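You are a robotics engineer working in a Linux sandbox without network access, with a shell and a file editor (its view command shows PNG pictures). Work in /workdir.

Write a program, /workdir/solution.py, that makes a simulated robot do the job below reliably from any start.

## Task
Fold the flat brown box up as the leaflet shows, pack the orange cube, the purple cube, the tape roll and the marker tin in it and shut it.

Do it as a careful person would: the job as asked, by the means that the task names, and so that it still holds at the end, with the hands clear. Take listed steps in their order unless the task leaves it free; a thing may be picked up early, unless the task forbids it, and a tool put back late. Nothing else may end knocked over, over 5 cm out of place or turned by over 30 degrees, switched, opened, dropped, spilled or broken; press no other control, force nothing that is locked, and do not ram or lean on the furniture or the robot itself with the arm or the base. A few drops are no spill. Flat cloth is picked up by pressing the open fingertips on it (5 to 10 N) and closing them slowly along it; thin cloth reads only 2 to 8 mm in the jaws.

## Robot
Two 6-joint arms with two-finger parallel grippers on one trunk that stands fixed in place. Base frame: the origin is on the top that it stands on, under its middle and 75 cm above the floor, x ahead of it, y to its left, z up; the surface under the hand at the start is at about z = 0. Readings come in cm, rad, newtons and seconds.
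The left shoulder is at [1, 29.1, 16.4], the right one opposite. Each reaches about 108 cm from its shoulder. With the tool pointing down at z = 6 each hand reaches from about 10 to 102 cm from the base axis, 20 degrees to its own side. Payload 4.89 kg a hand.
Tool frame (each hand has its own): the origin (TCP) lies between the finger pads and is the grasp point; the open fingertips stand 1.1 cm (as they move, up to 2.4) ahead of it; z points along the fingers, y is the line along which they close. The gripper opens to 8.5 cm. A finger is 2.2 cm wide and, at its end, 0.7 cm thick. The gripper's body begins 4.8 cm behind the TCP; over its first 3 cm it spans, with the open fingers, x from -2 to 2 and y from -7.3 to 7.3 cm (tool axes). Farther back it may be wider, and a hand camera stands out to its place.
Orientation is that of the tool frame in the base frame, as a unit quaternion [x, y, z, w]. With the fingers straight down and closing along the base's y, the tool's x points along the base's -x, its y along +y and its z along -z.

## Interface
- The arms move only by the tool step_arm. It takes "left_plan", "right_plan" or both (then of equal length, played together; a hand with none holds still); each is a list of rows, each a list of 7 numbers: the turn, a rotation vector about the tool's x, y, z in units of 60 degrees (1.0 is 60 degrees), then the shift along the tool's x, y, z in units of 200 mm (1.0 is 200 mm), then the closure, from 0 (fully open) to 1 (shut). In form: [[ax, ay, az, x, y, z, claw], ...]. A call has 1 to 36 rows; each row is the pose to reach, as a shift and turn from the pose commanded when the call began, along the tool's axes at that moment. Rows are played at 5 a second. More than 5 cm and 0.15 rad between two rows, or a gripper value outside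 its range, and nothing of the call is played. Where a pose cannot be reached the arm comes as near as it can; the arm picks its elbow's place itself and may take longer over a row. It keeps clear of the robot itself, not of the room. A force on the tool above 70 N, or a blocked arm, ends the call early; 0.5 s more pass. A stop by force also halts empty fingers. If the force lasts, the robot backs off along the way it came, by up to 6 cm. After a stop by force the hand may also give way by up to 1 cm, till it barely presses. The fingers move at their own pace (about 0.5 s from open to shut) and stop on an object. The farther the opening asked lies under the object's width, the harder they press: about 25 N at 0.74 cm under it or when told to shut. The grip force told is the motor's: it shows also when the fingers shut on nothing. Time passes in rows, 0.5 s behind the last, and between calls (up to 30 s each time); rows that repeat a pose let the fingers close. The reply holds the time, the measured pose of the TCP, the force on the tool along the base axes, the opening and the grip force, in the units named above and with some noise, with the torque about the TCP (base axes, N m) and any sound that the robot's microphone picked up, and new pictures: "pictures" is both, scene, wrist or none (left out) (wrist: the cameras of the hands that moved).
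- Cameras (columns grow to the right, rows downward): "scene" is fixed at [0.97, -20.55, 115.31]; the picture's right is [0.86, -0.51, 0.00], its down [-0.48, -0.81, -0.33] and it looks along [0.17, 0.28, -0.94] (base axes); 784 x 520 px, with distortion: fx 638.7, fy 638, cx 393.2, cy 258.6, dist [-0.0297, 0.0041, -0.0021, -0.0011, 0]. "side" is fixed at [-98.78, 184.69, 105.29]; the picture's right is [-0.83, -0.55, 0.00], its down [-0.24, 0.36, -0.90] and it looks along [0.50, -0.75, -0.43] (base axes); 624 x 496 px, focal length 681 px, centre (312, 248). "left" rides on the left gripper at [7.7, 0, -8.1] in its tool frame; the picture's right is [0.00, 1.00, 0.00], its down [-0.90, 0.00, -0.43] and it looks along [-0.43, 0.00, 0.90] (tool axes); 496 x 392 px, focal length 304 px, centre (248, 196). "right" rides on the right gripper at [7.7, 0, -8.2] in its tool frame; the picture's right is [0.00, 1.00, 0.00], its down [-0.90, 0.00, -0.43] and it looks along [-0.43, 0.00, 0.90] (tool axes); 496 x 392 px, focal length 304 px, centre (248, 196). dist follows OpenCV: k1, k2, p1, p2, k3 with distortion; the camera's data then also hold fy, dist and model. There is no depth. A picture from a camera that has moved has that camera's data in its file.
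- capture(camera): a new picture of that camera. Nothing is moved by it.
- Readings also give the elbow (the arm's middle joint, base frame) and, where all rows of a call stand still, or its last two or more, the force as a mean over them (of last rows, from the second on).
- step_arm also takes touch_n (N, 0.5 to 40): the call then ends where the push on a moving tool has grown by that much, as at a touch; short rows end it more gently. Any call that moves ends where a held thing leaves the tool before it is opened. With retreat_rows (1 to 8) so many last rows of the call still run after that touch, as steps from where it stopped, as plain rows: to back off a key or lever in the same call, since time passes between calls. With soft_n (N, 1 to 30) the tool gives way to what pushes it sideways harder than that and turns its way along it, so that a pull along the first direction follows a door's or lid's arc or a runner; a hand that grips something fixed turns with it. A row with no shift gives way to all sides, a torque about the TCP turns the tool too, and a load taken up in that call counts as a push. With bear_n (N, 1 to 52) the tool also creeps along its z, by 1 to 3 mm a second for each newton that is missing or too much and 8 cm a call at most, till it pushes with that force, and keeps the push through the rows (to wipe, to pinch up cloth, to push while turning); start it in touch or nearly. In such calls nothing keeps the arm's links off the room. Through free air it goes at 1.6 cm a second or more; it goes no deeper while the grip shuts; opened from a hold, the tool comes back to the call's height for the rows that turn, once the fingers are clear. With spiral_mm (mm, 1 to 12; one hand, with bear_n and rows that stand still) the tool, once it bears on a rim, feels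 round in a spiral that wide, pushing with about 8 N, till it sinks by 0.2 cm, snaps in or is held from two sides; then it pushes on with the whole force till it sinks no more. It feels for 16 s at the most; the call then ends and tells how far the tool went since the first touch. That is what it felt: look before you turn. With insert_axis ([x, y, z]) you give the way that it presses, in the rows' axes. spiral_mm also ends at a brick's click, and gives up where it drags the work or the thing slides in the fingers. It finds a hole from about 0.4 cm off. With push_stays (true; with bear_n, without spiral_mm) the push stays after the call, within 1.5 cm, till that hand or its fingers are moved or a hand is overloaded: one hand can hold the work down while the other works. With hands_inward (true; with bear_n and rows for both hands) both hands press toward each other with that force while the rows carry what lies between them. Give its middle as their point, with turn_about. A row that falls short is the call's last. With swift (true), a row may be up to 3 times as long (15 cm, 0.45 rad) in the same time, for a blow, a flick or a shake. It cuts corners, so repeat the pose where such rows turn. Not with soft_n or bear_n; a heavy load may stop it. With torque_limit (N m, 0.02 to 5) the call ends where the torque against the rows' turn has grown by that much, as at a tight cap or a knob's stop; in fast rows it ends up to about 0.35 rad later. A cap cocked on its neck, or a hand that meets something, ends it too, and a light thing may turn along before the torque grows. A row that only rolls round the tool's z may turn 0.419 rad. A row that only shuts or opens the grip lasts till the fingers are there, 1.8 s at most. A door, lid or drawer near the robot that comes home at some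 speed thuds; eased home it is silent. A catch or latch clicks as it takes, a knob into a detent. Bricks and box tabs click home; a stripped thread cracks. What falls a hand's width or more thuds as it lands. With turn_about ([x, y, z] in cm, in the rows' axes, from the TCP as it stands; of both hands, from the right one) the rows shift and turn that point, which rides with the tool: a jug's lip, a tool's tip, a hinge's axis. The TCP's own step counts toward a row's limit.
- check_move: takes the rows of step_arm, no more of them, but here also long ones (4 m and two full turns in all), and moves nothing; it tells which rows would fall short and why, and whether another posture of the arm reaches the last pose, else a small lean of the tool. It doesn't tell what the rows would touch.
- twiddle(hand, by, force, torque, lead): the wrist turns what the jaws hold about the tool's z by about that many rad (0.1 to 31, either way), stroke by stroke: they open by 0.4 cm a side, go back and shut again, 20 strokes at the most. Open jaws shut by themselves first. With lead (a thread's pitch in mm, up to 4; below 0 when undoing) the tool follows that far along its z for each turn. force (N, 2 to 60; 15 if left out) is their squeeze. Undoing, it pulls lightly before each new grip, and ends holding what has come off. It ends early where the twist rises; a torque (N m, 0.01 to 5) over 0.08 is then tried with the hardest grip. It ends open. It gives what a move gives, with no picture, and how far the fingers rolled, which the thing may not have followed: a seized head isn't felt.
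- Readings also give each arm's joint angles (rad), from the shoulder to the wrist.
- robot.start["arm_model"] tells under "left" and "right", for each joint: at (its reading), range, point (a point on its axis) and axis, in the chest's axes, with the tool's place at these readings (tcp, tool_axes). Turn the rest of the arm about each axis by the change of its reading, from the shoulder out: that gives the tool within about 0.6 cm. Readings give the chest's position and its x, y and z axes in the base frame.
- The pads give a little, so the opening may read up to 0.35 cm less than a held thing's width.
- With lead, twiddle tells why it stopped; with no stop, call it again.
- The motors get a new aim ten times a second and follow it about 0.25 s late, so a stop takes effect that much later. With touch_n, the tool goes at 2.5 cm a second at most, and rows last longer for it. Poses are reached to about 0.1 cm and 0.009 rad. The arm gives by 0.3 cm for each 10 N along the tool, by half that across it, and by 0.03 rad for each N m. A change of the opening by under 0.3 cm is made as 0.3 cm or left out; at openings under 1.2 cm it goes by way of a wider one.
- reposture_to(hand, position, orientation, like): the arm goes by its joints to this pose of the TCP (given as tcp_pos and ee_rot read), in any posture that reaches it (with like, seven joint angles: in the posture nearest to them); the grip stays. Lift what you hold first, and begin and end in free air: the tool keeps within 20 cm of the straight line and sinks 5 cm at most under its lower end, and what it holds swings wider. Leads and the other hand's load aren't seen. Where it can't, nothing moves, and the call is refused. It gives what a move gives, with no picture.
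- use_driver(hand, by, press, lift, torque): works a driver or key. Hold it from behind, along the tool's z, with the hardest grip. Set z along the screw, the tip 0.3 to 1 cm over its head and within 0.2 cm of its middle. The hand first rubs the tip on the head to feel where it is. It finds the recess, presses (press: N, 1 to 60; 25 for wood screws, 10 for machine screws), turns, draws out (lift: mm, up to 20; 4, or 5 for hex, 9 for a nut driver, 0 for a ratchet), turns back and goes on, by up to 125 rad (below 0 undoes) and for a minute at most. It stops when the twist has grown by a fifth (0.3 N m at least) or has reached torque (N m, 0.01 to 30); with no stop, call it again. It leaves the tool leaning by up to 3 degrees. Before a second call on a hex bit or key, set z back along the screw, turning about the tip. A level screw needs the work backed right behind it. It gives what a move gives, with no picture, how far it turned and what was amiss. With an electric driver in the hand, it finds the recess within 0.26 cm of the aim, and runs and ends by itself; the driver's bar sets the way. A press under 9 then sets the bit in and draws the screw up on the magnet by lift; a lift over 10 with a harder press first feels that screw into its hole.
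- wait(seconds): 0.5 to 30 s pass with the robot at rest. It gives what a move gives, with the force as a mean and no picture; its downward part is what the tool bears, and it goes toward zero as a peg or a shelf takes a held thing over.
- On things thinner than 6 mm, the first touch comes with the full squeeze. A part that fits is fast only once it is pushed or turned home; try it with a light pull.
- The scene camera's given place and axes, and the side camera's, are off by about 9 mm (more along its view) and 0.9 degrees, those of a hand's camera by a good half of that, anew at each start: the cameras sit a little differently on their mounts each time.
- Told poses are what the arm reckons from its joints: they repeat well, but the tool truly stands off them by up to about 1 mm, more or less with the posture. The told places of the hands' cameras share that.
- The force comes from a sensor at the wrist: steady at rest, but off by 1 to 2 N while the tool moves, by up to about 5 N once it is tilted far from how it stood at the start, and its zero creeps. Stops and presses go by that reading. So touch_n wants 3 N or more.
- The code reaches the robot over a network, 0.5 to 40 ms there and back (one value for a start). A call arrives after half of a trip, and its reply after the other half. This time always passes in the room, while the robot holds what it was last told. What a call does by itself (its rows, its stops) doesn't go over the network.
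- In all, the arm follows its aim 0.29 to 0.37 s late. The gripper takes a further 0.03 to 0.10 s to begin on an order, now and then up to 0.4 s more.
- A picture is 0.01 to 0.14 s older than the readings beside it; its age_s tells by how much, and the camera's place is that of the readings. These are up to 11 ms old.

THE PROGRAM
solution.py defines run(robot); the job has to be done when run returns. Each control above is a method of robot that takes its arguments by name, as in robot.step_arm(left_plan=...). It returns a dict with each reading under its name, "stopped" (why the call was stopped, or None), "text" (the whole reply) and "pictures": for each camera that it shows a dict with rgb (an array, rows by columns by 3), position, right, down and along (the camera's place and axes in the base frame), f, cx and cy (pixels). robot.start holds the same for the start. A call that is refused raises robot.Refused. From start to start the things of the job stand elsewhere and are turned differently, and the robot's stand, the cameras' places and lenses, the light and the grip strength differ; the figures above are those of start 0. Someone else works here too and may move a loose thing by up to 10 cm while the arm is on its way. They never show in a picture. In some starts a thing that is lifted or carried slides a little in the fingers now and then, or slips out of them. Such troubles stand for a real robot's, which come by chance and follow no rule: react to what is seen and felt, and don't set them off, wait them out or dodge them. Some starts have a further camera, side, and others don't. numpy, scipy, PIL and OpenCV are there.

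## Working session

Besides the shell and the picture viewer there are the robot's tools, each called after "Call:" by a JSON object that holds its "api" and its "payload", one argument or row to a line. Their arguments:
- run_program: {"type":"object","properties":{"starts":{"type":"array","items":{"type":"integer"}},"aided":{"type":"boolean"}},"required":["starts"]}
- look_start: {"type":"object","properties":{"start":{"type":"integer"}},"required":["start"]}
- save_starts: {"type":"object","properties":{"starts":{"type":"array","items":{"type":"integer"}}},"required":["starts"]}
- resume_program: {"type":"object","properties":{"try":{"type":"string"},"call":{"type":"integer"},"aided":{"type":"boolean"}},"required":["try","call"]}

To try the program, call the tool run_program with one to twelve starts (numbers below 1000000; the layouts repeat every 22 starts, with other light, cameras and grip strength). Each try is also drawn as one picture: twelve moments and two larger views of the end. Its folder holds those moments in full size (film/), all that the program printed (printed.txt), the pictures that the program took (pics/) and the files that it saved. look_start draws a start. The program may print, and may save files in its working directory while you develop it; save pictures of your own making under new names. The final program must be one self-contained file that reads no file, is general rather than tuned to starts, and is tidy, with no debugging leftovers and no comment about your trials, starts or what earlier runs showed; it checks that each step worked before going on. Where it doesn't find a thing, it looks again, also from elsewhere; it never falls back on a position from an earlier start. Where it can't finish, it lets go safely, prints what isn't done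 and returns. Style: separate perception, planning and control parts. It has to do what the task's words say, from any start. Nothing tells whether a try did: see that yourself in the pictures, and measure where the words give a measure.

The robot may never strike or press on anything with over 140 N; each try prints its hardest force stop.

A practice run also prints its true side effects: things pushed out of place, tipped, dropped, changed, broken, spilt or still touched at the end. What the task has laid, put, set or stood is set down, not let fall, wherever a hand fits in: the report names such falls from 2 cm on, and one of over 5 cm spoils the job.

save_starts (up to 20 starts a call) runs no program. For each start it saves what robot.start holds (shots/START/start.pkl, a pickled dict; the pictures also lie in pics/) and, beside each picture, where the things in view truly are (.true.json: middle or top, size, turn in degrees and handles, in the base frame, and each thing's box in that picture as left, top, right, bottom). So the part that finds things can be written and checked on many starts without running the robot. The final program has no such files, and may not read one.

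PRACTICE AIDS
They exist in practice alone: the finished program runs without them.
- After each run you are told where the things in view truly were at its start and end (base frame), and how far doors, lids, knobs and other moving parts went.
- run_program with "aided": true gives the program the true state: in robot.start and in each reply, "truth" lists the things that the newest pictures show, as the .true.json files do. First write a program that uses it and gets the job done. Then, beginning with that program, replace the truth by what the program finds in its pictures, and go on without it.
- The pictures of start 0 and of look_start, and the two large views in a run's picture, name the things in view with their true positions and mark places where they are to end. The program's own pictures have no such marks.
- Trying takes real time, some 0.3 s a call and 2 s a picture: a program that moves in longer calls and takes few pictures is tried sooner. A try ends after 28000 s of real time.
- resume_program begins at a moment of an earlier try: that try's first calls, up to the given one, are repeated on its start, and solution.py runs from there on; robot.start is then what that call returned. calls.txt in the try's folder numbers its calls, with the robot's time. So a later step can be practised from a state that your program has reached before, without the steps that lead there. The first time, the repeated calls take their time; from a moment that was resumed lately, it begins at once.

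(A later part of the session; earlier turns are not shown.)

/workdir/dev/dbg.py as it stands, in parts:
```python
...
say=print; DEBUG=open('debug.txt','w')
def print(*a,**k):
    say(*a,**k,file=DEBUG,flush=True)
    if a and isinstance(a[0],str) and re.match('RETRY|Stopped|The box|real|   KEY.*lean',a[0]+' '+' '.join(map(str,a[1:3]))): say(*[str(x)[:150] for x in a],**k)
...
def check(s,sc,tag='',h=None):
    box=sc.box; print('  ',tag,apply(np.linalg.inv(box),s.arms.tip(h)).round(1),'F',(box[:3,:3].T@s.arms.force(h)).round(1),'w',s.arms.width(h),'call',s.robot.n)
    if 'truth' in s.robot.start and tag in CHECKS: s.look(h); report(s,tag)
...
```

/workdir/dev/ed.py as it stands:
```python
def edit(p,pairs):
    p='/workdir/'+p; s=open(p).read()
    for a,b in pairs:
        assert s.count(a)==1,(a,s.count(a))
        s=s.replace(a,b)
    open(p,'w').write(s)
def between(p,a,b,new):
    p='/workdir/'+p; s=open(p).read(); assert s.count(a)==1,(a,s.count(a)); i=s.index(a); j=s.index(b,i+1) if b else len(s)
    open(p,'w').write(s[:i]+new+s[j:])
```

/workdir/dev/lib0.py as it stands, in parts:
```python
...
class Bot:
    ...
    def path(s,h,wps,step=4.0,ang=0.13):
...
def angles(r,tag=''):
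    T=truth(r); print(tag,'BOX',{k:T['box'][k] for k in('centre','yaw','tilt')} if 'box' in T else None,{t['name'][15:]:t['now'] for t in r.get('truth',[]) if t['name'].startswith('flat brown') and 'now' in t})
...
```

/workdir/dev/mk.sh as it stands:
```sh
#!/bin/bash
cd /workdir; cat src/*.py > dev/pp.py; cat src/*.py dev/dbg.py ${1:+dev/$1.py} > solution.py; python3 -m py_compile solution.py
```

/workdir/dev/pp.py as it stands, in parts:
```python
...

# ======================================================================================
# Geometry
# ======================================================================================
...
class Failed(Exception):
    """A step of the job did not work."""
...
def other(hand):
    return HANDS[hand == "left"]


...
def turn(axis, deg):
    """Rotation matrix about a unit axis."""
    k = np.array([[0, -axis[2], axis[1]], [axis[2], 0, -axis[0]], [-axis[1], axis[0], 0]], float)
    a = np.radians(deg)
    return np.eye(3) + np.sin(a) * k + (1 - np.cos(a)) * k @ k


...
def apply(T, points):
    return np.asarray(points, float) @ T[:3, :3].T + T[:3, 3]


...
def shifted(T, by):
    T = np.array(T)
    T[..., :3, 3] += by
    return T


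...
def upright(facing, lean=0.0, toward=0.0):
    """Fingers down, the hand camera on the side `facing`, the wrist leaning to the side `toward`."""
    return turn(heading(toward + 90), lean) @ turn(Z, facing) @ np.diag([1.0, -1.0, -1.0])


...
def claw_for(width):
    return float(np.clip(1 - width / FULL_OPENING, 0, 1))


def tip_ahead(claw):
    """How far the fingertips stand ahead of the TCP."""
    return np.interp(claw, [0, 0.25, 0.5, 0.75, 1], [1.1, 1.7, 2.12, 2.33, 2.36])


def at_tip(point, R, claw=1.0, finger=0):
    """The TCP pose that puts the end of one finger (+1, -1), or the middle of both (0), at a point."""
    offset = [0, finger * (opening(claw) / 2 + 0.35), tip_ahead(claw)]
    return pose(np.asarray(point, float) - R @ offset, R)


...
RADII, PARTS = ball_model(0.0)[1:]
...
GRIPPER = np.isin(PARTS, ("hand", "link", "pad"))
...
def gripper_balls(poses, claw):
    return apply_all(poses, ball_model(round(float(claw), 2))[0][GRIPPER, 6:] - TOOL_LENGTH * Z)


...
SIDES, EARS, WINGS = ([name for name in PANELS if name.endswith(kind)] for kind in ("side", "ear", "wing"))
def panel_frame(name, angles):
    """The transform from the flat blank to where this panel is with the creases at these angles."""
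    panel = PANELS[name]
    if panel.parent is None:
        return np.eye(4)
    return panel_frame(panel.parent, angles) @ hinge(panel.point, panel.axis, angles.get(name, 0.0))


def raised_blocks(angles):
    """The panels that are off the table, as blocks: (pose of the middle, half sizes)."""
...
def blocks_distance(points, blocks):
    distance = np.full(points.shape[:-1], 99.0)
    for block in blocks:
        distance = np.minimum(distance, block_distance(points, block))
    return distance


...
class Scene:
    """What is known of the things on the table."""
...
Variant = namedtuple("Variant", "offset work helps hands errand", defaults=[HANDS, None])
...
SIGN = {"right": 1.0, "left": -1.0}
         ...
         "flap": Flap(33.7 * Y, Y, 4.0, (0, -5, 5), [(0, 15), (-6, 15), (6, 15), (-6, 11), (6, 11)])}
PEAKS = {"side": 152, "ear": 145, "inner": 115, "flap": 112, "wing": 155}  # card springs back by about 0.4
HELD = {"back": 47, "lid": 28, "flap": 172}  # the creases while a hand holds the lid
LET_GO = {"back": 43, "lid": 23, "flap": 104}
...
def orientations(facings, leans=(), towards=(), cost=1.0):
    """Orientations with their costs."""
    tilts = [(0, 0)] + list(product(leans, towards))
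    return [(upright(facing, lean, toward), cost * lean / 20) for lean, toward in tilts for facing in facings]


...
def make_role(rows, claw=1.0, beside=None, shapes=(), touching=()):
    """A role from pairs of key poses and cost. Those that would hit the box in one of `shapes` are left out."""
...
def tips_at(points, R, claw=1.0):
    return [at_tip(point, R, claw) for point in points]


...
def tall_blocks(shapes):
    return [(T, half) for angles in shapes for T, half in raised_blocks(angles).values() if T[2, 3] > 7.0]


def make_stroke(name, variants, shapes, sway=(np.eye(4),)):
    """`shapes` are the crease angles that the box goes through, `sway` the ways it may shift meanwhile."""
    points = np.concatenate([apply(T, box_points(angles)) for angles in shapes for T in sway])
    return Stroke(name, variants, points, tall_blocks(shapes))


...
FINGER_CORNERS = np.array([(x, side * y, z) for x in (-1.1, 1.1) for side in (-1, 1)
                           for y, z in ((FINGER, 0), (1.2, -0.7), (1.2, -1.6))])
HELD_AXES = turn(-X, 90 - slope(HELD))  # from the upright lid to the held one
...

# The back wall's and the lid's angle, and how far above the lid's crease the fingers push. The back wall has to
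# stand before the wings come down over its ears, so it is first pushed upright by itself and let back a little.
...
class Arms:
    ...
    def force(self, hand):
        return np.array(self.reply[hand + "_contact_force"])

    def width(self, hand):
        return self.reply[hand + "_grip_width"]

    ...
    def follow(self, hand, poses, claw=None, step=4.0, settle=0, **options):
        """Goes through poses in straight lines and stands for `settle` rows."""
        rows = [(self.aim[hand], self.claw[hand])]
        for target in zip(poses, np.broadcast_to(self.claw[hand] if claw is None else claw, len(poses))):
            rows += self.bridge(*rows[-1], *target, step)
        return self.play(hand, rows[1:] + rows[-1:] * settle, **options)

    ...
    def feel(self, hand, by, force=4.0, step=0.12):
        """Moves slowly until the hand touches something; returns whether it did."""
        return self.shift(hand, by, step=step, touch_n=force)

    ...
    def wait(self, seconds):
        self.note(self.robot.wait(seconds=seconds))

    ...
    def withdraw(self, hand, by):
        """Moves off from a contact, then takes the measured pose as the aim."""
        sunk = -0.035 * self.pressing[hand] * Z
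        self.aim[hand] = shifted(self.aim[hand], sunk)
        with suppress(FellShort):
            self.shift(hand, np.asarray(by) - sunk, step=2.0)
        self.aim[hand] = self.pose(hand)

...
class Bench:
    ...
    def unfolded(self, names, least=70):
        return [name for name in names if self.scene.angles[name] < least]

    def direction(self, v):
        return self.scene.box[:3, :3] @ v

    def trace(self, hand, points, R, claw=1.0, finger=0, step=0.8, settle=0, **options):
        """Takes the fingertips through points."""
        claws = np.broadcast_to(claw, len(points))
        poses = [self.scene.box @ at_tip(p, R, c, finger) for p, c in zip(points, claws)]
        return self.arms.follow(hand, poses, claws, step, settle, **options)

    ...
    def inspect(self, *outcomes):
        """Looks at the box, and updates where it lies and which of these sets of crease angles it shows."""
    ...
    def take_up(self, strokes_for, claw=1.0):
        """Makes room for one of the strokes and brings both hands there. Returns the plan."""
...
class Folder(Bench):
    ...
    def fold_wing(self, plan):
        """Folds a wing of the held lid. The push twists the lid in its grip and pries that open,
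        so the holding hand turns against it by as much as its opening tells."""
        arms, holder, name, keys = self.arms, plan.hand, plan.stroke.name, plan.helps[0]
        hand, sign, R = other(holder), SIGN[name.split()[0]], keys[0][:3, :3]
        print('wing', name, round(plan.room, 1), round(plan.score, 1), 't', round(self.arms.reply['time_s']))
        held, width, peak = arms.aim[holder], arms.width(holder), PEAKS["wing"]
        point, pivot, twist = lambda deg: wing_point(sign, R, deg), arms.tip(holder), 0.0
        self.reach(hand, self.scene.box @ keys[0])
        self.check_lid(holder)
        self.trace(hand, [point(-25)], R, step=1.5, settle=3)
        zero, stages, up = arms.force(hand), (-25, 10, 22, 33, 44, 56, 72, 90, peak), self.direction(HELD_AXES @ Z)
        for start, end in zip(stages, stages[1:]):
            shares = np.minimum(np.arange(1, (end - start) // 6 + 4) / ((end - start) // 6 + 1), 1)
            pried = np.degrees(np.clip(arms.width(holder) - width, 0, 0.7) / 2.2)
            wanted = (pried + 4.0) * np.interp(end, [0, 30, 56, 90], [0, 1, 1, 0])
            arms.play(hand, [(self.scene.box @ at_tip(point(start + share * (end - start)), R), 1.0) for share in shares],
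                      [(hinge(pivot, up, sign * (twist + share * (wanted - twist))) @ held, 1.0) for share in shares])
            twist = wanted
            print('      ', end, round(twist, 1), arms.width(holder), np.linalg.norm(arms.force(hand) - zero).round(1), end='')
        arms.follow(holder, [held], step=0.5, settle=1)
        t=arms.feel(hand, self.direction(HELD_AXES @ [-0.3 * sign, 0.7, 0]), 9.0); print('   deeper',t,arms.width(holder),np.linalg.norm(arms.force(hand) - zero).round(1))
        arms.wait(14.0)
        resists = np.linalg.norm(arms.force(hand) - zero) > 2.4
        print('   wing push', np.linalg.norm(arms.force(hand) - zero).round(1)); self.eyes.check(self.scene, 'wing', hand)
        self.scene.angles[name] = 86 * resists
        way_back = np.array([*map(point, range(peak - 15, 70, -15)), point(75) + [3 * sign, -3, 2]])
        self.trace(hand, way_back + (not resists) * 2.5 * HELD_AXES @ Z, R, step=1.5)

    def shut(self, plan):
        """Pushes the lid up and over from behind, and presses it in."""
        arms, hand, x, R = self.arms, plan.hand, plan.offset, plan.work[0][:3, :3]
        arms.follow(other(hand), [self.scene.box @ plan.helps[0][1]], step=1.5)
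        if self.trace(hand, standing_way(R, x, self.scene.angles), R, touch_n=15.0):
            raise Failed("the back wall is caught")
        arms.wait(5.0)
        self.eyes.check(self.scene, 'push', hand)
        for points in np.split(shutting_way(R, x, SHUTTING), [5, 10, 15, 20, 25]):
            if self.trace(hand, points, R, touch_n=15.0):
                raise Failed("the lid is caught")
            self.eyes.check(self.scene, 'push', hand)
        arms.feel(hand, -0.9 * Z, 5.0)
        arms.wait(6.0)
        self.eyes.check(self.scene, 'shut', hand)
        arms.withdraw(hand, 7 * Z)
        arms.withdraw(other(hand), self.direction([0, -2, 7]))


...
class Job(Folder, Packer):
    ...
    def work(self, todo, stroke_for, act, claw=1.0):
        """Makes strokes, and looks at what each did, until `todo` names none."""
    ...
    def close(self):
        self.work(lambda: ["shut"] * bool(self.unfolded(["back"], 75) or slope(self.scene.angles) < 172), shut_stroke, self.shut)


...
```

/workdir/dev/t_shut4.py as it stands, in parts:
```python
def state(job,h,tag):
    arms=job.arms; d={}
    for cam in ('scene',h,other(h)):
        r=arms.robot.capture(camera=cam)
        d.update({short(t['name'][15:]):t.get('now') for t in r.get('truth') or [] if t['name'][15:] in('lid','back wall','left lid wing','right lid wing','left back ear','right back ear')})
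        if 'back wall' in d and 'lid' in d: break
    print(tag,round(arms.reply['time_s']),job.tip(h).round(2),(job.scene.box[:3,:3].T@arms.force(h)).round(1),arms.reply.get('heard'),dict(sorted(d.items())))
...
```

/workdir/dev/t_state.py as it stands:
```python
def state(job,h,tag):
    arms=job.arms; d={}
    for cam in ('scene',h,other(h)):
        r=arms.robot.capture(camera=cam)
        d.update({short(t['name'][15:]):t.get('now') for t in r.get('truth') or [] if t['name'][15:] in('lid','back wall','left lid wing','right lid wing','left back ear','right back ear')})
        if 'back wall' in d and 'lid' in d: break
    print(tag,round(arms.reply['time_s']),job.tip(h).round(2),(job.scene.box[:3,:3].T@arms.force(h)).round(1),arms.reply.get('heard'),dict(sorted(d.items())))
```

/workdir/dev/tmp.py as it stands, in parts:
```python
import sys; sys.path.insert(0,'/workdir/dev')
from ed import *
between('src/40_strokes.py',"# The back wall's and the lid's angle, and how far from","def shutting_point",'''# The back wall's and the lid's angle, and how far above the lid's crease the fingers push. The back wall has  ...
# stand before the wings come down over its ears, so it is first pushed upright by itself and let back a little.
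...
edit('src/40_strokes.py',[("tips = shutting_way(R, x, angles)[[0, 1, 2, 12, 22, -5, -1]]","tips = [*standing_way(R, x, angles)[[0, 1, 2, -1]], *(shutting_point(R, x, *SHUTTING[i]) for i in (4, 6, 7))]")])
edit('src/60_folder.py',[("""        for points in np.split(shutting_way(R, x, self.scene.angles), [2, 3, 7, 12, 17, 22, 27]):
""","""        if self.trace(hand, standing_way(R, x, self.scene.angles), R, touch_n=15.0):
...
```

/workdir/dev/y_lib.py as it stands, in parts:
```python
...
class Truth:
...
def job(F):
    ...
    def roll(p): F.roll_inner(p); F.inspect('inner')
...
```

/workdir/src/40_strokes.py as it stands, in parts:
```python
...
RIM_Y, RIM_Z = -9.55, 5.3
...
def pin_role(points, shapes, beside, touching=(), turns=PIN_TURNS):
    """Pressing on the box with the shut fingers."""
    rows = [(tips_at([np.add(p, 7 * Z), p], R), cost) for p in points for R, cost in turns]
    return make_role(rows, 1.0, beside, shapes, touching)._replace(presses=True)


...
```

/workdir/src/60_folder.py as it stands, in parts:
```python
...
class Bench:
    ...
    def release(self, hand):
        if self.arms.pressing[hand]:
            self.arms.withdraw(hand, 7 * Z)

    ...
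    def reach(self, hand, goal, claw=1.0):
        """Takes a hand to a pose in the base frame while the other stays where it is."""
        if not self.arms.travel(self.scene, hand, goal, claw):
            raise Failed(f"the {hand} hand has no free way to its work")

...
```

```bash
cd /workdir && cat > /tmp/e1.py <<'EOF'
import sys; sys.path.insert(0,'/workdir/dev')
from ed import *
between('src/40_strokes.py',"# The back wall's and the lid's angle, and how far","# ======================================================================================\n# Planning: which hand does what",'''# The lid stays shut only if a wing rubs on its side wall, but such a wing would land on that wall. So one wing is
# left slack, and while one finger pushes the lid, the hand rolls until the other finger presses that wing in.
# Stages: the back wall's and the lid's angle, how far above the lid's crease the finger pushes, and the hand's roll.
# The back wall has to stand before the wings come over its ears, so it is first pushed upright by itself.
STANDING = [(60, 30, -1.0, 0), (75, 15, -1.0, 0), (90, 0, -1.0, 0)]
SHUTTING = [(68, 22, -1.0, 0), (46, 40, -1.0, 0), (50, 35, 1.3, 0), (73, 36, 3.2, 0), (78, 38, 3.5, 0), (78, 38, 3.5, 58),
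            (91, 43, 4.5, 58), (91, 51, 5.2, 56), (91, 57, 5.8, 0), (91, 65, 6.5, 0), (90, 80, 13, 0), (90, 91, 14, 0)]
STRADDLING_CLAW = claw_for(4.6)


def shutting_pose(R, x, back, lid, reach, roll):
    """The pose with the inner fingertip on the lid's outside, `x` from its middle and `reach` from its crease."""
    frame, side = panel_frame("lid", {"back": back, "lid": lid}), np.sign(x)
    R = R @ turn(Z, side * roll)
    corner = R[:, :2] @ (np.tanh(8 * R[:, :2].T @ -frame[:3, 2]) * [1.1, 0.35])
    T = at_tip(apply(frame, [x, 15.0 + reach, 0]) + corner, R, STRADDLING_CLAW, -side)
    return shifted(T, max(0.8 - apply(T, [0, side * 3.0, tip_ahead(STRADDLING_CLAW)])[2], 0) * Z)


def shutting_way(R, x, stages):
    return np.array([shutting_pose(R, x, *stage) for a, b in zip(stages, stages[1:]) for stage in np.linspace(a, b, 5)])


def standing_way(R, x, angles):
    """The hand's way down behind the lid, level from there to its crease, and on till the back wall stands."""
    back, edge = min(angles["back"], 60), apply(panel_frame("lid", angles), [0, 33.7, 0])
    pushed = shutting_way(R, x, [(back, 90 - back, -1.0, 0), *STANDING])
    behind = shifted(pushed[0], max(edge[1] + 4.5 - pushed[0, 1, 3], 4.0) * Y)
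    return np.array([shifted(behind, 9 * Z), behind, *pushed])


def shut_stroke(name, angles):
    """Pushes the lid over from behind, on the side of its slack wing. The other hand fences the front wall."""
    shapes = [angles] + [{**angles, "back": back, "lid": lid} for back, lid in ((62, 33), (90, 50), (90, 70), (90, 90))]
    side = SIGN[min(WINGS, key=angles.get).split()[0]]
    x, rows = 6.1 * side, []
    for lean, outward in ((21, 45), (26, 35), (26, 55)):
        R = upright(90, lean, 90 - side * outward)
        poses = [*standing_way(R, x, angles)[[0, 1, 2, -1]], *(shutting_pose(R, x, *SHUTTING[i]) for i in (5, 7, 8, -1))]
        rows.append((poses, (lean - 21) / 20))
    fence = [(tips_at([(x, -13.0, 9), (x, -9.95 - (FINGER_CORNERS @ R[1]).max(), 2.5)], R), cost)
             for R, cost in orientations(range(0, 360, 45), (15, 28), (225, 270, 315), 0.3)]
    variant = Variant(x, make_role(rows, STRADDLING_CLAW), [make_role(fence, 1.0, range(8), shapes)])
    return make_stroke(name, [variant], shapes)._replace(tall=tall_blocks(shapes[1:]))


''')
edit('src/40_strokes.py',[('''PEAKS = {"side": 152, "ear": 145, "inner": 115, "flap": 112, "wing": 155}  # card springs back by about 0.4''','''# Card springs back by about 0.4.
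PEAKS = {"side": 152, "ear": 145, "inner": 115, "flap": 112, "wing": 155, "slack wing": 144}''')])
edit('src/60_folder.py',[
('''        held, width, peak = arms.aim[holder], arms.width(holder), PEAKS["wing"]
''','''        held, width, last = arms.aim[holder], arms.width(holder), len(self.unfolded(WINGS)) == 1
        peak = PEAKS["slack wing" if last else "wing"]
'''),
('''        t=arms.feel(hand, self.direction(HELD_AXES @ [-0.3 * sign, 0.7, 0]), 9.0); print('   deeper',t,arms.width(holder),np.linalg.norm(arms.force(hand) - zero).round(1))
        arms.wait(14.0)
''','''        if not last:
            self.eyes.check(self.scene, 'wing', hand)
            t=arms.feel(hand, self.direction(HELD_AXES @ [-0.3 * sign, 0.7, 0]), 9.0); print('   deeper',t,arms.width(holder),np.linalg.norm(arms.force(hand) - zero).round(1))
        arms.wait(5.0 if last else 14.0)
'''),
('''self.scene.angles[name] = 86 * resists''','''self.scene.angles[name] = (77 if last else 88) * resists'''),
('''        if self.trace(hand, standing_way(R, x, self.scene.angles), R, touch_n=15.0):''','''        if arms.follow(hand, self.scene.box @ standing_way(R, x, self.scene.angles), step=0.8, touch_n=15.0):'''),
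('''        for points in np.split(shutting_way(R, x, SHUTTING), [5, 10, 15, 20, 25]):
            if self.trace(hand, points, R, touch_n=15.0):''','''        for poses in np.split(shutting_way(R, x, SHUTTING), [10, 20, 25, 30, 35, 40, 45]):
            if arms.follow(hand, self.scene.box @ poses, step=0.8, touch_n=15.0):'''),
])
edit('src/70_job.py',[('''shut_stroke, self.shut)''','''shut_stroke, self.shut, STRADDLING_CLAW)''')])
EOF
python3 /tmp/e1.py && bash dev/mk.sh && cat > dev/sh1.py <<'EOF'
import sys; sys.path.insert(0,'/workdir/dev')
from pp import *
np.set_printoptions(precision=2,suppress=True,linewidth=200)
A=Scene().angles; A.update(dict.fromkeys(SIDES+EARS,89),front=90,inner=90,rim=90,**LET_GO); A.update({'right wing':77,'left wing':88})
for lean,o in ((21,45),(26,35),(26,55)):
    R=upright(90,lean,90-o); print(lean,o)
    for st in STANDING+SHUTTING:
        T=shutting_pose(R,6.1,*st); a={**A,'back':st[0],'lid':st[1] if st[2]>0 else 30}
        g=gripper_balls(T[None],STRADDLING_CLAW)[0]; d=blocks_distance(g,raised_blocks(a).values())-RADII[GRIPPER]
        Bc=apply(T,[(sx,2.3,tip_ahead(STRADDLING_CLAW)-dz) for sx,dz in((-1.1,0),(1.1,0),(-1.1,3.5))]); L=apply(np.linalg.inv(panel_frame('lid',a)),Bc)-[0,15,.15]
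        print('  ',st,'body',d[PARTS[GRIPPER]=='hand'].min().round(1),'link',d[PARTS[GRIPPER]=='link'].min().round(1),'B(x,a,h)',L[0],'up',L[2],'z',Bc[:2,2].min().round(1))
EOF
OMP_NUM_THREADS=1 python3 dev/sh1.py
```

```text
21 45
   (60, 30, -1.0, 0) body 0.6 link 0.8 B(x,a,h) [10.8  -2.23  0.01] up [11.68  1.04 -0.88] z 1.8
   (75, 15, -1.0, 0) body 1.9 link 1.7 B(x,a,h) [10.8  -2.15  0.59] up [11.68  0.77 -1.11] z 2.3
   (90, 0, -1.0, 0) body 3.7 link 2.4 B(x,a,h) [10.8  -1.93  1.13] up [11.68  0.46 -1.28] z 2.5
   (68, 22, -1.0, 0) body 1.1 link 1.3 B(x,a,h) [10.8  -2.21  0.32] up [11.68  0.9  -1.01] z 2.1
   (46, 40, -1.0, 0) body -0.7 link -0.3 B(x,a,h) [10.84 -2.2  -0.46] up [11.73  1.18 -0.53] z 1.0
   (50, 35, 1.3, 0) body 0.4 link 0.4 B(x,a,h) [10.86  0.04 -0.1 ] up [11.74  3.38 -0.69] z 3.5
   (73, 36, 3.2, 0) body 2.6 link 2.3 B(x,a,h) [10.64  2.13  0.39] up [11.53  4.93 -1.52] z 6.4
   (78, 38, 3.5, 0) body 3.6 link 2.8 B(x,a,h) [10.61  2.51  0.51] up [11.5   5.05 -1.72] z 6.6
   (78, 38, 3.5, 58) body 1.7 link 0.8 B(x,a,h) [8.57 5.53 3.16] up [9.45 8.08 0.93] z 8.0
   (91, 43, 4.5, 58) body 2.3 link 1.0 B(x,a,h) [8.31 7.64 2.4 ] up [ 9.2   9.38 -0.51] z 8.3
   (91, 51, 5.2, 56) body 2.8 link 1.4 B(x,a,h) [8.11 8.84 1.95] up [ 9.   10.16 -1.17] z 8.4
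   (91, 57, 5.8, 0) body 5.7 link 3.9 B(x,a,h) [10.56  5.33  0.93] up [11.45  6.31 -2.31] z 6.7
   (91, 65, 6.5, 0) body 5.8 link 3.9 B(x,a,h) [10.57  6.32  1.01] up [11.45  6.83 -2.34] z 6.3
   (90, 80, 13, 0) body 5.8 link 3.9 B(x,a,h) [10.62 14.67  0.89] up [11.5  14.37 -2.49] z 6.4
   (90, 91, 14, 0) body 5.5 link 3.6 B(x,a,h) [10.63 16.26  0.43] up [11.52 15.32 -2.82] z 4.0
26 35
   (60, 30, -1.0, 0) body 1.1 link 1.4 B(x,a,h) [10.76 -2.21  0.08] up [11.64  0.93 -1.18] z 1.6
   (75, 15, -1.0, 0) body 2.8 link 2.2 B(x,a,h) [10.76 -2.12  0.65] up [11.64  0.6  -1.38] z 2.1
   (90, 0, -1.0, 0) body 4.2 link 2.8 B(x,a,h) [10.76 -1.88  1.18] up [11.64  0.22 -1.49] z 2.2
   (68, 22, -1.0, 0) body 1.9 link 1.8 B(x,a,h) [10.76 -2.18  0.39] up [11.64  0.76 -1.3 ] z 1.9
   (46, 40, -1.0, 0) body 0.1 link 0.3 B(x,a,h) [10.81 -2.2  -0.39] up [11.69  1.15 -0.85] z 0.8
   (50, 35, 1.3, 0) body 0.7 link 0.9 B(x,a,h) [10.82  0.06 -0.03] up [11.7  3.3 -1. ] z 3.3
   (73, 36, 3.2, 0) body 3.5 link 2.7 B(x,a,h) [10.63  2.16  0.44] up [11.51  4.72 -1.77] z 6.1
   (78, 38, 3.5, 0) body 4.5 link 3.1 B(x,a,h) [10.6   2.54  0.56] up [11.48  4.82 -1.95] z 6.4
   (78, 38, 3.5, 58) body 2.1 link 1.0 B(x,a,h) [8.6  5.88 2.89] up [9.48 8.16 0.38] z 8.3
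   (91, 43, 4.5, 58) body 2.6 link 1.2 B(x,a,h) [8.08 8.1  2.03] up [ 8.96  9.49 -1.05] z 8.8
   (91, 51, 5.2, 56) body 3.2 link 1.6 B(x,a,h) [7.74 9.38 1.51] up [ 8.62 10.33 -1.74] z 8.9
   (91, 57, 5.8, 0) body 5.8 link 3.9 B(x,a,h) [10.57  5.47  0.97] up [11.45  6.07 -2.36] z 6.5
   (91, 65, 6.5, 0) body 5.7 link 3.8 B(x,a,h) [10.59  6.9   1.03] up [11.47  7.03 -2.35] z 6.3
   (90, 80, 13, 0) body 5.8 link 3.9 B(x,a,h) [10.66 15.08  0.63] up [11.54 14.38 -2.69] z 6.5
   (90, 91, 14, 0) body 5.2 link 3.6 B(x,a,h) [10.66 16.27  0.18] up [11.54 14.96 -2.94] z 4.0
26 55
   (60, 30, -1.0, 0) body 1.3 link 0.8 B(x,a,h) [10.6  -2.73  0.08] up [11.85  0.41 -0.8 ] z 1.3
   (75, 15, -1.0, 0) body 2.6 link 1.8 B(x,a,h) [10.6  -2.62  0.78] up [11.85  0.19 -0.88] z 1.8
   (90, 0, -1.0, 0) body 3.8 link 2.4 B(x,a,h) [10.6  -2.33  1.43] up [11.85 -0.04 -0.9 ] z 2.0
   (68, 22, -1.0, 0) body 2.0 link 1.4 B(x,a,h) [10.6  -2.69  0.46] up [11.85  0.3  -0.85] z 1.6
   (46, 40, -1.0, 0) body -0.6 link -0.3 B(x,a,h) [10.66 -2.45 -0.45] up [11.91  0.81 -0.55] z 0.8
   (50, 35, 1.3, 0) body 0.6 link 0.4 B(x,a,h) [10.67 -0.48 -0.07] up [11.93  2.74 -0.67] z 3.0
   (73, 36, 3.2, 0) body 3.0 link 2.3 B(x,a,h) [10.43  1.69  0.6 ] up [11.69  4.38 -1.25] z 5.9
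   (78, 38, 3.5, 0) body 3.9 link 2.8 B(x,a,h) [10.41  2.1   0.78] up [11.67  4.54 -1.39] z 6.1
   (78, 38, 3.5, 58) body 2.2 link 1.2 B(x,a,h) [8.52 5.33 3.31] up [9.77 7.77 1.14] z 7.5
   (91, 43, 4.5, 58) body 2.3 link 1.0 B(x,a,h) [7.95 7.79 2.6 ] up [ 9.2   9.44 -0.22] z 8.1
   (91, 51, 5.2, 56) body 2.6 link 1.1 B(x,a,h) [7.62 9.16 2.12] up [ 8.88 10.41 -0.91] z 8.3
   (91, 57, 5.8, 0) body 5.7 link 3.9 B(x,a,h) [10.39  5.13  1.37] up [11.65  6.05 -1.76] z 6.2
   (91, 65, 6.5, 0) body 5.7 link 3.9 B(x,a,h) [10.4   6.18  1.47] up [11.65  6.65 -1.76] z 5.9
   (90, 80, 13, 0) body 5.7 link 3.9 B(x,a,h) [10.47 14.64  1.38] up [11.73 14.32 -1.87] z 5.9
   (90, 91, 14, 0) body 5.3 link 3.4 B(x,a,h) [10.49 16.34  0.92] up [11.75 15.4  -2.21] z 3.5
```

```bash
cd /workdir && cat > /tmp/e1.py <<'EOF'
import sys; sys.path.insert(0,'/workdir/dev')
from ed import *
edit('src/40_strokes.py',[('''    T = at_tip(apply(frame, [x, 15.0 + reach, 0]) + corner, R, STRADDLING_CLAW, -side)''','''    T = at_tip(apply(frame, [x, 15.0 + reach, 0]) + corner * [0, 1, 1], R, STRADDLING_CLAW, -side)'''),
('x, rows = 6.1 * side, []','x, rows = 6.8 * side, []')])
EOF
python3 /tmp/e1.py && bash dev/mk.sh && sed -i 's/R,6.1,/R,6.8,/' dev/sh1.py && OMP_NUM_THREADS=1 python3 dev/sh1.py | grep -E "^2| 5[68]\)"
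cat dev/t_state.py > dev/t_shut4.py; cat >> dev/t_shut4.py <<'EOF'
def go(job):
    arms=job.arms
    job.inspect({'back':job.scene.angles['back'],'lid':job.scene.angles['lid']})
    plan=job.take_up(lambda:[shut_stroke('shut',job.scene.angles)],STRADDLING_CLAW)
    job.shut(plan)
    state(job,plan.hand,'watch')
    say('done')
EOF
python3 dev/res.py 086_start8 84 t_shut4 && bash dev/mk.sh state
```

```text
21 45
   (78, 38, 3.5, 58) body 1.7 link 0.8 B(x,a,h) [8.59 5.53 3.16] up [9.48 8.08 0.93] z 8.0
   (91, 43, 4.5, 58) body 2.5 link 1.3 B(x,a,h) [8.59 7.64 2.4 ] up [ 9.48  9.38 -0.51] z 8.3
   (91, 51, 5.2, 56) body 3.3 link 1.9 B(x,a,h) [8.75 8.84 1.95] up [ 9.64 10.16 -1.17] z 8.4
26 35
   (78, 38, 3.5, 58) body 2.1 link 1.1 B(x,a,h) [8.66 5.88 2.89] up [9.54 8.16 0.38] z 8.3
   (91, 43, 4.5, 58) body 3.1 link 1.7 B(x,a,h) [8.66 8.1  2.03] up [ 9.54  9.49 -1.05] z 8.8
   (91, 51, 5.2, 56) body 3.9 link 2.3 B(x,a,h) [8.82 9.38 1.51] up [ 9.7  10.33 -1.74] z 8.9
26 55
   (78, 38, 3.5, 58) body 2.3 link 1.2 B(x,a,h) [8.6  5.33 3.31] up [9.86 7.77 1.14] z 7.5
   (91, 43, 4.5, 58) body 2.9 link 1.6 B(x,a,h) [8.6  7.79 2.6 ] up [ 9.86  9.44 -0.22] z 8.1
   (91, 51, 5.2, 56) body 3.5 link 2.1 B(x,a,h) [8.75 9.16 2.12] up [10.01 10.41 -0.91] z 8.3
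resume at call 462 confirm_box
```

Call:
{"api": "resume_program", "payload": {
  "try": "086_start8",
  "call": 462,
  "aided": true
}}

```text
start 8: the program ran to its end; ended at 1189 s after 44 calls; force stops 0; side effects: parcel lid is still touched; picture: runs/103_start8/film.png
truly, at the start (base frame, cm): flat brown box middle [10.9, 21.5, 0.2], turned -23.0 degrees; orange cube middle [1.5, -16.3, 2.1], turned 23.0 degrees; flat brown box inside top [11.0, 21.6, 0.3], turned -23.0 degrees; purple cube middle [10.6, -13.7, 2.1], turned 11.0 degrees; marker tin middle [13.5, -23.8, 1.9], turned 16.0 degrees; test lamp switch middle [41.7, -41.1, 3.0], turned to 7.0 degrees (shut -7.0, open 7.0); violet test lamp middle [43.6, -38.6, 4.2], turned 142.0 degrees; tracker power switch middle [44.5, -55.0, 5.1], turned to -7.0 degrees (shut -7.0, open 7.0); flat box leaflet middle [47.3, 18.7, 13.3], turned -84.0 degrees; log key middle [44.5, -60.0, 4.8], slid to -0.0 (shut 0.0, open 0.5); blue marker box middle [66.5, -47.0, 3.4], turned -102.0 degrees; mailer box lid middle [74.0, 5.3, 7.5], turned to -0.0 degrees (shut 0.0, open 125.0); large mailer box middle [77.2, 5.2, 4.1], turned -91.0 degrees
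truly, at the end (base frame, cm): flat brown box middle [33.5, -16.3, 0.2], turned 36.0 degrees; purple cube middle [38.9, -17.2, 2.0], turned 80.0 degrees; flat brown box right lid wing middle [40.5, -10.5, 7.1], turned to 87.5 degrees (shut 90.0, open 0.0); flat brown box lid flap middle [37.8, -22.2, 10.4], turned to 103.2 degrees (shut 90.0, open 0.0); flat brown box wall top middle [39.1, -24.1, 5.2], turned to 89.8 degrees (shut 90.0, open 0.0); flat brown box right side middle [41.2, -10.8, 2.7], turned to 89.5 degrees (shut 90.0, open 0.0); flat brown box front wall middle [39.3, -24.4, 2.7], turned to 89.4 degrees (shut 90.0, open 0.0); flat brown box inner wall middle [38.9, -23.8, 2.7], turned to 89.3 degrees (shut 90.0, open 0.0); flat brown box lid middle [32.6, -14.9, 8.8], turned to 72.2 degrees (shut 90.0, open 0.0); violet test lamp middle [43.6, -38.6, 4.2], turned 142.0 degrees; test lamp switch middle [41.7, -41.1, 3.0], turned to 7.0 degrees (shut -7.0, open 7.0); flat brown box back wall middle [27.6, -8.0, 2.7], turned to 85.0 degrees (shut 90.0, open 0.0); flat brown box left lid wing middle [25.8, -21.0, 7.1], turned to 87.5 degrees (shut 90.0, open 0.0); flat brown box left side middle [25.8, -21.7, 2.7], turned to 89.5 degrees (shut 90.0, open 0.0); blue marker box middle [66.5, -47.0, 3.4], turned -102.0 degrees; flat box leaflet middle [47.3, 18.7, 13.3], turned -84.0 degrees
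truly, parts that move: test lamp switch turns from -7 (shut) to 7 (open) degrees: 7 at the start, 7 to 7 on the way, 7 at the end; tracker power switch turns from -7 (shut) to 7 (open) degrees: -7 at the start, -7 to -7 on the way, -7 at the end; log key slides from 0 (shut) to 5 (open) mm: -0 at the start, -0 to -0 on the way, -0 at the end; mailer box lid turns from 0 (shut) to 125 (open) degrees: -0 at the start, -0 to -0 on the way, -0 at the end; flat brown box wall top turns from 90 (shut) to 0 (open) degrees: 90.1 at the start, 89.8 to 90.1 on the way, 89.8 at the end; flat brown box front wall turns from 90 (shut) to 0 (open) degrees: 89.4 at the start, 89.4 to 89.4 on the way, 89.4 at the end; flat brown box inner wall turns from 90 (shut) to 0 (open) degrees: 89.1 at the start, 89.1 to 89.3 on the way, 89.3 at the end; flat brown box lid flap turns from 90 (shut) to 0 (open) degrees: 104.2 at the start, 103.2 to 104.2 on the way, 103.2 at the end
done
real 126.69918513298035
```

```bash
cd /workdir && cat runs/103_start8/debug.txt
```

```text
   view left 0.78 0
   fit 1.0 0.92 132.5 {'back': 24, 'lid': 31}
     = find_box True call 465 log 0 ([28.8, -11.8], 15)
      T find_box LBE=84.0 Lside=89.2 RBE=84.2 Rside=89.3 Rwing=87.3 err=(0.0, -0.1, 0, 0) flap=104.2 front=89.4 inner=89.1 rim=90.1
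  move to [ 34. -16.] 35.0 for shut 1.5
   confirm 1.0 0.66 35.5 0.12 0.1
      T confirm_box RFE=89.6 back=24.5 err=(-0.1, -0.1, -1, 0)
   view left 0.79 0
   fit 1.0 0.91 128.5 {}
     = find_box True call 475 log 2 ([33.9, -16.0], 35)
      T find_box Lwing=87.1 err=(-0.0, -0.1, 1, 0) lid=28.3
plan shut left 1.5 1.3 off 6.8 z [-0.3 -0.3 -0.9] t 1119
   confirm 1.0 0.89 92.5 0.21 0.0
      T confirm_box err=(-0.0, 0.1, 1, 0)
   push [ 9.3 11.1  3.4] F [-1.3  0.8  0.7] w 4.6 call 483
      T push LBE=89.3 RBE=89.3 back=86.3 err=(0.0, 0.2, 1, 0) lid=38.5
   push [ 9.3 14.5  4.4] F [-0.6 -0.9 -0.6] w 4.6 call 485
      T push LBE=86.2 RBE=86.4 back=48.1 err=(-0.0, 0.1, 1, 0) lid=35.3
   push [ 9.3 10.6  7.5] F [-1.2 -0.   0.3] w 4.6 call 487
      T push RBE=88.1 back=69.2 err=(-0.0, 0.1, 1, 0) lid=52.1
   push [8.3 8.3 8.2] F [ 0.2 -0.2  0.2] w 4.6 call 489
      T push Rwing=90.2 back=66.4 err=(0.4, 0.2, 0, 0) lid=55.9
   push [8.2 5.3 8.5] F [-0.9 -0.8  0.3] w 4.6 call 491
      T push Rwing=87.8 back=80.6 err=(0.6, 0.3, -1, 0) lid=57.7
   push [8.3 4.1 8.7] F [-0.9 -0.8  0. ] w 4.6 call 493
      T push back=82.4 err=(0.6, 0.3, -1, 0) lid=61.8
   push [9.3 6.  7.7] F [-1.1 -2.   0.5] w 4.6 call 495
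      T push err=(0.5, 0.2, -1, 0) lid=65.7
   push [9.3 4.8 7.3] F [-0.6 -0.5  0.5] w 4.6 call 497
      T push back=85.0 err=(0.5, 0.2, 0, 0) lid=71.6
   push [ 9.3 -5.2  4.9] F [-1.1 -0.5  1.5] w 4.6 call 499
      T push RBE=90.0 back=90.5 err=(0.5, 0.2, 0, 0) lid=89.9
   shut [ 9.4 -5.2  4.5] F [-2.1 -1.6  1.9] w 4.64 call 502
      T shut err=(0.5, 0.2, 0, 0) lid=91.8
watch 1189 [ 9.31 -5.23 11.4 ] [-0.8 -1.7 -0.1] None {'Llid wing': 87.5, 'Rlid wing': 87.5, 'back wall': 85.0, 'lid': 72.2}
real 126.69918513298035
```

```bash
cd /workdir && cat > /tmp/e1.py <<'EOF'
import sys; sys.path.insert(0,'/workdir/dev')
from ed import *
edit('src/40_strokes.py',[('''    T = at_tip(apply(frame, [x, 15.0 + reach, 0]) + corner * [0, 1, 1], R, STRADDLING_CLAW, -side)''','''    corner[0] = R[0, :2] @ [1.1, -0.35 * side]  # the corner that it rolls on must not drag the box sideways
    T = at_tip(apply(frame, [x, 15.0 + reach, 0]) + corner, R, STRADDLING_CLAW, -side)'''),
('x, rows = 6.8 * side, []','x, rows = 6.0 * side, []')])
EOF
python3 /tmp/e1.py && bash dev/mk.sh && sed -i 's/R,6.8,/R,6.0,/' dev/sh1.py && OMP_NUM_THREADS=1 python3 dev/sh1.py | grep -E "^2| 5[68]\)"
python3 dev/res.py 086_start8 84 t_shut4 && bash dev/mk.sh state
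(OMP_NUM_THREADS=1 python3 dev/feas3.py 1 3 4 7 8 9 11 15 17 > /tmp/feasA.txt 2>&1 &)
```

```text
21 45
   (78, 38, 3.5, 58) body 1.6 link 0.7 B(x,a,h) [8.49 5.53 3.16] up [9.37 8.08 0.93] z 8.0
   (91, 43, 4.5, 58) body 2.5 link 1.2 B(x,a,h) [8.49 7.64 2.4 ] up [ 9.37  9.38 -0.51] z 8.3
   (91, 51, 5.2, 56) body 3.2 link 1.7 B(x,a,h) [8.61 8.84 1.95] up [ 9.5  10.16 -1.17] z 8.4
26 35
   (78, 38, 3.5, 58) body 2.0 link 0.9 B(x,a,h) [8.54 5.88 2.89] up [9.42 8.16 0.38] z 8.3
   (91, 43, 4.5, 58) body 3.0 link 1.6 B(x,a,h) [8.54 8.1  2.03] up [ 9.42  9.49 -1.05] z 8.8
   (91, 51, 5.2, 56) body 3.8 link 2.2 B(x,a,h) [8.67 9.38 1.51] up [ 9.55 10.33 -1.74] z 8.9
26 55
   (78, 38, 3.5, 58) body 2.1 link 1.1 B(x,a,h) [8.46 5.33 3.31] up [9.71 7.77 1.14] z 7.5
   (91, 43, 4.5, 58) body 2.8 link 1.5 B(x,a,h) [8.46 7.79 2.6 ] up [ 9.71  9.44 -0.22] z 8.1
   (91, 51, 5.2, 56) body 3.4 link 1.9 B(x,a,h) [8.58 9.16 2.12] up [ 9.84 10.41 -0.91] z 8.3
resume at call 462 confirm_box
```

Call:
{"api": "resume_program", "payload": {
  "try": "086_start8",
  "call": 462,
  "aided": true
}}

```text
start 8: the program ran to its end; ended at 1166 s after 34 calls; force stops 0; side effects: none; picture: runs/104_start8/film.png
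truly, at the start (base frame, cm): flat brown box middle [10.9, 21.5, 0.2], turned -23.0 degrees; orange cube middle [1.5, -16.3, 2.1], turned 23.0 degrees; flat brown box inside top [11.0, 21.6, 0.3], turned -23.0 degrees; purple cube middle [10.6, -13.7, 2.1], turned 11.0 degrees; marker tin middle [13.5, -23.8, 1.9], turned 16.0 degrees; test lamp switch middle [41.7, -41.1, 3.0], turned to 7.0 degrees (shut -7.0, open 7.0); violet test lamp middle [43.6, -38.6, 4.2], turned 142.0 degrees; tracker power switch middle [44.5, -55.0, 5.1], turned to -7.0 degrees (shut -7.0, open 7.0); flat box leaflet middle [47.3, 18.7, 13.3], turned -84.0 degrees; log key middle [44.5, -60.0, 4.8], slid to -0.0 (shut 0.0, open 0.5); blue marker box middle [66.5, -47.0, 3.4], turned -102.0 degrees; mailer box lid middle [74.0, 5.3, 7.5], turned to -0.0 degrees (shut 0.0, open 125.0); large mailer box middle [77.2, 5.2, 4.1], turned -91.0 degrees
truly, at the end (base frame, cm): flat brown box middle [28.3, -12.0, 0.2], turned 16.0 degrees; flat brown box inside top [28.2, -11.8, 0.3], turned 16.0 degrees; flat brown box wall top middle [30.9, -21.3, 5.2], turned to 89.9 degrees (shut 90.0, open 0.0); flat brown box right front ear middle [37.1, -19.5, 2.7], turned to 89.6 degrees (shut 90.0, open 0.0); flat brown box right lid wing middle [36.9, -9.3, 2.9], turned to 87.9 degrees (shut 90.0, open 0.0); flat brown box right side middle [37.4, -9.5, 2.7], turned to 89.5 degrees (shut 90.0, open 0.0); flat brown box front wall middle [31.0, -21.6, 2.7], turned to 89.4 degrees (shut 90.0, open 0.0); flat brown box inner wall middle [30.8, -20.9, 2.7], turned to 89.2 degrees (shut 90.0, open 0.0); flat brown box lid flap middle [30.5, -20.0, 2.6], turned to 103.2 degrees (shut 90.0, open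 0.0); flat brown box lid middle [28.2, -11.5, 4.9], turned to 91.8 degrees (shut 90.0, open 0.0); violet test lamp middle [43.6, -38.6, 4.2], turned 142.0 degrees; flat brown box back wall middle [25.6, -2.5, 2.7], turned to 89.9 degrees (shut 90.0, open 0.0); flat brown box left lid wing middle [19.5, -14.2, 2.9], turned to 87.9 degrees (shut 90.0, open 0.0); flat brown box left side middle [19.2, -14.6, 2.7], turned to 89.5 degrees (shut 90.0, open 0.0); goods tray middle [7.6, -20.3, 0.7], turned 16.0 degrees; flat box leaflet middle [47.3, 18.7, 13.3], turned -84.0 degrees
truly, parts that move: test lamp switch turns from -7 (shut) to 7 (open) degrees: 7 at the start, 7 to 7 on the way, 7 at the end; tracker power switch turns from -7 (shut) to 7 (open) degrees: -7 at the start, -7 to -7 on the way, -7 at the end; log key slides from 0 (shut) to 5 (open) mm: -0 at the start, -0 to -0 on the way, -0 at the end; mailer box lid turns from 0 (shut) to 125 (open) degrees: -0 at the start, -0 to -0 on the way, -0 at the end; flat brown box wall top turns from 90 (shut) to 0 (open) degrees: 90.1 at the start, 89.9 to 90.1 on the way, 89.9 at the end; flat brown box front wall turns from 90 (shut) to 0 (open) degrees: 89.4 at the start, 89.4 to 89.4 on the way, 89.4 at the end; flat brown box inner wall turns from 90 (shut) to 0 (open) degrees: 89.1 at the start, 89.1 to 89.2 on the way, 89.2 at the end; flat brown box lid flap turns from 90 (shut) to 0 (open) degrees: 104.2 at the start, 103.2 to 104.2 on the way, 103.2 at the end
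done
real 99.37720036506653
```

```bash
cd /workdir && cat runs/104_start8/debug.txt; cat /tmp/feasA.txt
```

```text
   view left 0.78 0
   fit 1.0 0.92 132.5 {'back': 24, 'lid': 31}
     = find_box True call 465 log 0 ([28.8, -11.8], 15)
      T find_box LBE=84.0 Lside=89.2 RBE=84.2 Rside=89.3 Rwing=87.3 err=(0.0, -0.1, 0, 0) flap=104.2 front=89.4 inner=89.1 rim=90.1
plan shut left 1.1 0.9 off 6.0 z [-0.3 -0.3 -0.9] t 1098
   confirm 0.84 0.88 83.5 0.19 0.0
      T confirm_box Lwing=87.1 err=(0.0, 0.1, 0, 0) lid=29.8
   push [ 8.2 11.1  3.4] F [-0.6  1.2  1.5] w 4.64 call 473
      T push LBE=89.4 RBE=89.4 back=86.7 err=(0.2, 0.2, 0, 0) lid=38.7
   push [ 8.2 14.4  4.4] F [-0.5 -1.1 -0.1] w 4.64 call 475
      T push LBE=86.3 RBE=86.4 back=48.7 err=(0.0, 0.1, 0, 0) lid=33.6
   push [ 8.2 10.6  7.4] F [-0.8 -0.1  0.3] w 4.64 call 477
      T push LBE=88.1 RBE=88.2 back=70.4 err=(0.0, 0.1, 0, 0) lid=51.3
   push [8.1 8.1 8.2] F [-0.5 -0.7  1. ] w 4.64 call 479
      T push Rwing=90.2 back=68.2 err=(0.5, 0.2, 0, 0) lid=54.7
   push [8.1 5.2 8.5] F [-0.2 -0.   0.5] w 4.64 call 481
      T push Rwing=88.3 back=81.5 err=(0.6, 0.2, -1, 0) lid=57.3
   push [8.2 4.  8.5] F [-0.   0.3  1.1] w 4.64 call 483
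      T push err=(0.6, 0.2, -1, 0) lid=62.9
   push [8.2 5.9 7.5] F [-0.4 -1.6  1. ] w 4.64 call 485
      T push back=83.8 err=(0.6, 0.2, -1, 0) lid=66.7
   push [8.1 4.8 7.2] F [-0.3 -0.7  0.8] w 4.64 call 487
      T push err=(0.6, 0.2, -1, 0) lid=71.7
   push [ 8.2 -5.3  4.8] F [-1.1 -1.4  1.8] w 4.64 call 489
      T push RBE=90.0 RFE=89.6 back=90.5 err=(0.6, 0.2, -1, 0) lid=90.3
   shut [ 8.2 -5.2  4.4] F [-1.5 -1.3  2.3] w 4.68 call 492
      T shut err=(0.6, 0.2, -1, 0)
watch 1166 [ 8.15 -5.24 11.44] [-0.2 -1.7 -0.5] None {'Llid wing': 87.9, 'Rlid wing': 87.9, 'back wall': 89.9, 'lid': 91.8}
real 99.37720036506653
1 11 42s >(14,17,0) Rside:r3.0 >(17,17,20) Lside:l2.7 RFE:r3.0 >(19,15,5) RBE:l3.0 >(18,19,25) LFE:r3.0 >(11,15,55) LBE:l3.0 inner:r3.0 roll:r2.9 >(21,11,70) flap:l3.0 >(6,15,75) LID-Rwing:l1.0 tow(17,8,30) Rwing:l2.3 tow(22,22,100) Lwing:l2.2 orange:r2.4 purple:r2.5 >(13,16,-65) tape r:l2.3 marker:l2.0 >(20,5,5) shut:l1.5
3 8 65s Rside:l2.7 >(13,18,75) Lside:r2.3 LFE:r3.0 RFE:r2.8 LBE:l1.3 >(14,12,100) RBE:l3.0 >(12,19,95) inner:r3.0 >(15,16,80) roll:l3.0 flap:l3.0 >(6,15,75) LID-Rwing:l1.0 tow(18,8,45) Rwing:l2.3 tow(28,19,85) Lwing:l2.2 orange:r2.2 purple:r2.2 tape r:r2.3 marker:r2.4 >(17,-10,-5) shut:l1.5
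```

```bash
cd /workdir && pkill -f feas3; cat > /tmp/e1.py <<'EOF'
import sys; sys.path.insert(0,'/workdir/dev')
from ed import *
between('src/40_strokes.py',"SHUTTING = [(68, 22","STRADDLING_CLAW = claw",'''TUCKING = [(68, 22, -1.0, 0), (46, 40, -1.0, 0), (50, 35, 1.3, 0), (73, 36, 3.2, 0), (78, 38, 3.5, 0), (78, 38, 3.5, 58),
           (91, 43, 4.5, 58), (91, 51, 5.2, 56), (91, 57, 5.8, 0)]
SHUTTING = [TUCKING[-1], (91, 65, 6.5, 0), (90, 80, 13, 0), (90, 91, 14, 0)]
''')
between('src/40_strokes.py',"def shut_stroke(name, angles):","# ======================================================================================\n# Planning: which hand does what",'''def shut_stroke(name, angles):
    """Pushes the lid over from behind, on the side of its slack wing. The other hand presses on the front wall
    until that wing is in, and then stands before it as a fence."""
    shapes = [angles] + [{**angles, "back": back, "lid": lid} for back, lid in ((62, 33), (90, 50), (90, 62), (90, 76), (90, 90))]
    side = SIGN[min(WINGS, key=angles.get).split()[0]]
    x, rows = 6.0 * side, []
    for lean, outward in ((21, 45), (26, 35), (26, 55)):
        R = upright(90, lean, 90 - side * outward)
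        poses = [*standing_way(R, x, angles)[[0, 1, 2, -1]], *(shutting_pose(R, x, *stage) for stage in [*TUCKING[-4:], SHUTTING[-1]])]
        rows.append((poses, (lean - 21) / 20))
    pin = pin_role([(share * x, RIM_Y, RIM_Z) for share in (1, 0.3, -0.5)], shapes[:4], range(8), ["front", "rim", "inner", *EARS])
    fence = [(tips_at([(x, -13.0, 9), (x, -9.95 - (FINGER_CORNERS @ R[1]).max(), 2.5)], R), cost)
             for R, cost in orientations(range(0, 360, 45), (15, 28), (225, 270, 315), 0.3)]
    variant = Variant(x, make_role(rows, STRADDLING_CLAW), [pin, make_role(fence, 1.0, (7, 8), shapes[2:])])
    return make_stroke(name, [variant], shapes)._replace(tall=tall_blocks(shapes[1:]))


''')
between('src/60_folder.py',"    def shut(self, plan):","# ======================================================================================\n# Control: the packing",'''    def push_lid(self, hand, way):
        for poses in np.split(way, range(5, len(way), 5)):
            if self.arms.follow(hand, self.scene.box @ poses, step=0.8, touch_n=15.0):
                raise Failed("the lid is caught")
            self.eyes.check(self.scene, 'push', hand)

    def shut(self, plan):
        """Pushes the lid up and over from behind, tucks its slack wing in and presses it down."""
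        arms, hand, helper, x, R = self.arms, plan.hand, other(plan.hand), plan.offset, plan.work[0][:3, :3]
        self.pin(helper, plan.helps[0], 35.0)
        self.push_lid(hand, standing_way(R, x, self.scene.angles))
        arms.wait(5.0)
        self.push_lid(hand, shutting_way(R, x, TUCKING))
        self.scene.angles.update(back=87, lid=60)
        self.release(helper)
        above, fence = self.scene.box @ plan.helps[1]
        self.reach(helper, above)
        arms.follow(helper, [fence], step=1.5)
        self.push_lid(hand, shutting_way(R, x, SHUTTING))
        arms.feel(hand, -0.9 * Z, 5.0)
        arms.wait(6.0)
        self.eyes.check(self.scene, 'shut', hand)
        arms.withdraw(hand, 7 * Z)
        arms.withdraw(helper, self.direction([0, -2, 7]))


''')
EOF
python3 /tmp/e1.py && python3 dev/res.py 086_start8 84 t_shut4 && bash dev/mk.sh state
(OMP_NUM_THREADS=1 python3 dev/feas3.py 1 3 4 7 8 9 11 15 17 > /tmp/feasA.txt 2>&1 &)
```

```text
resume at call 462 confirm_box
```

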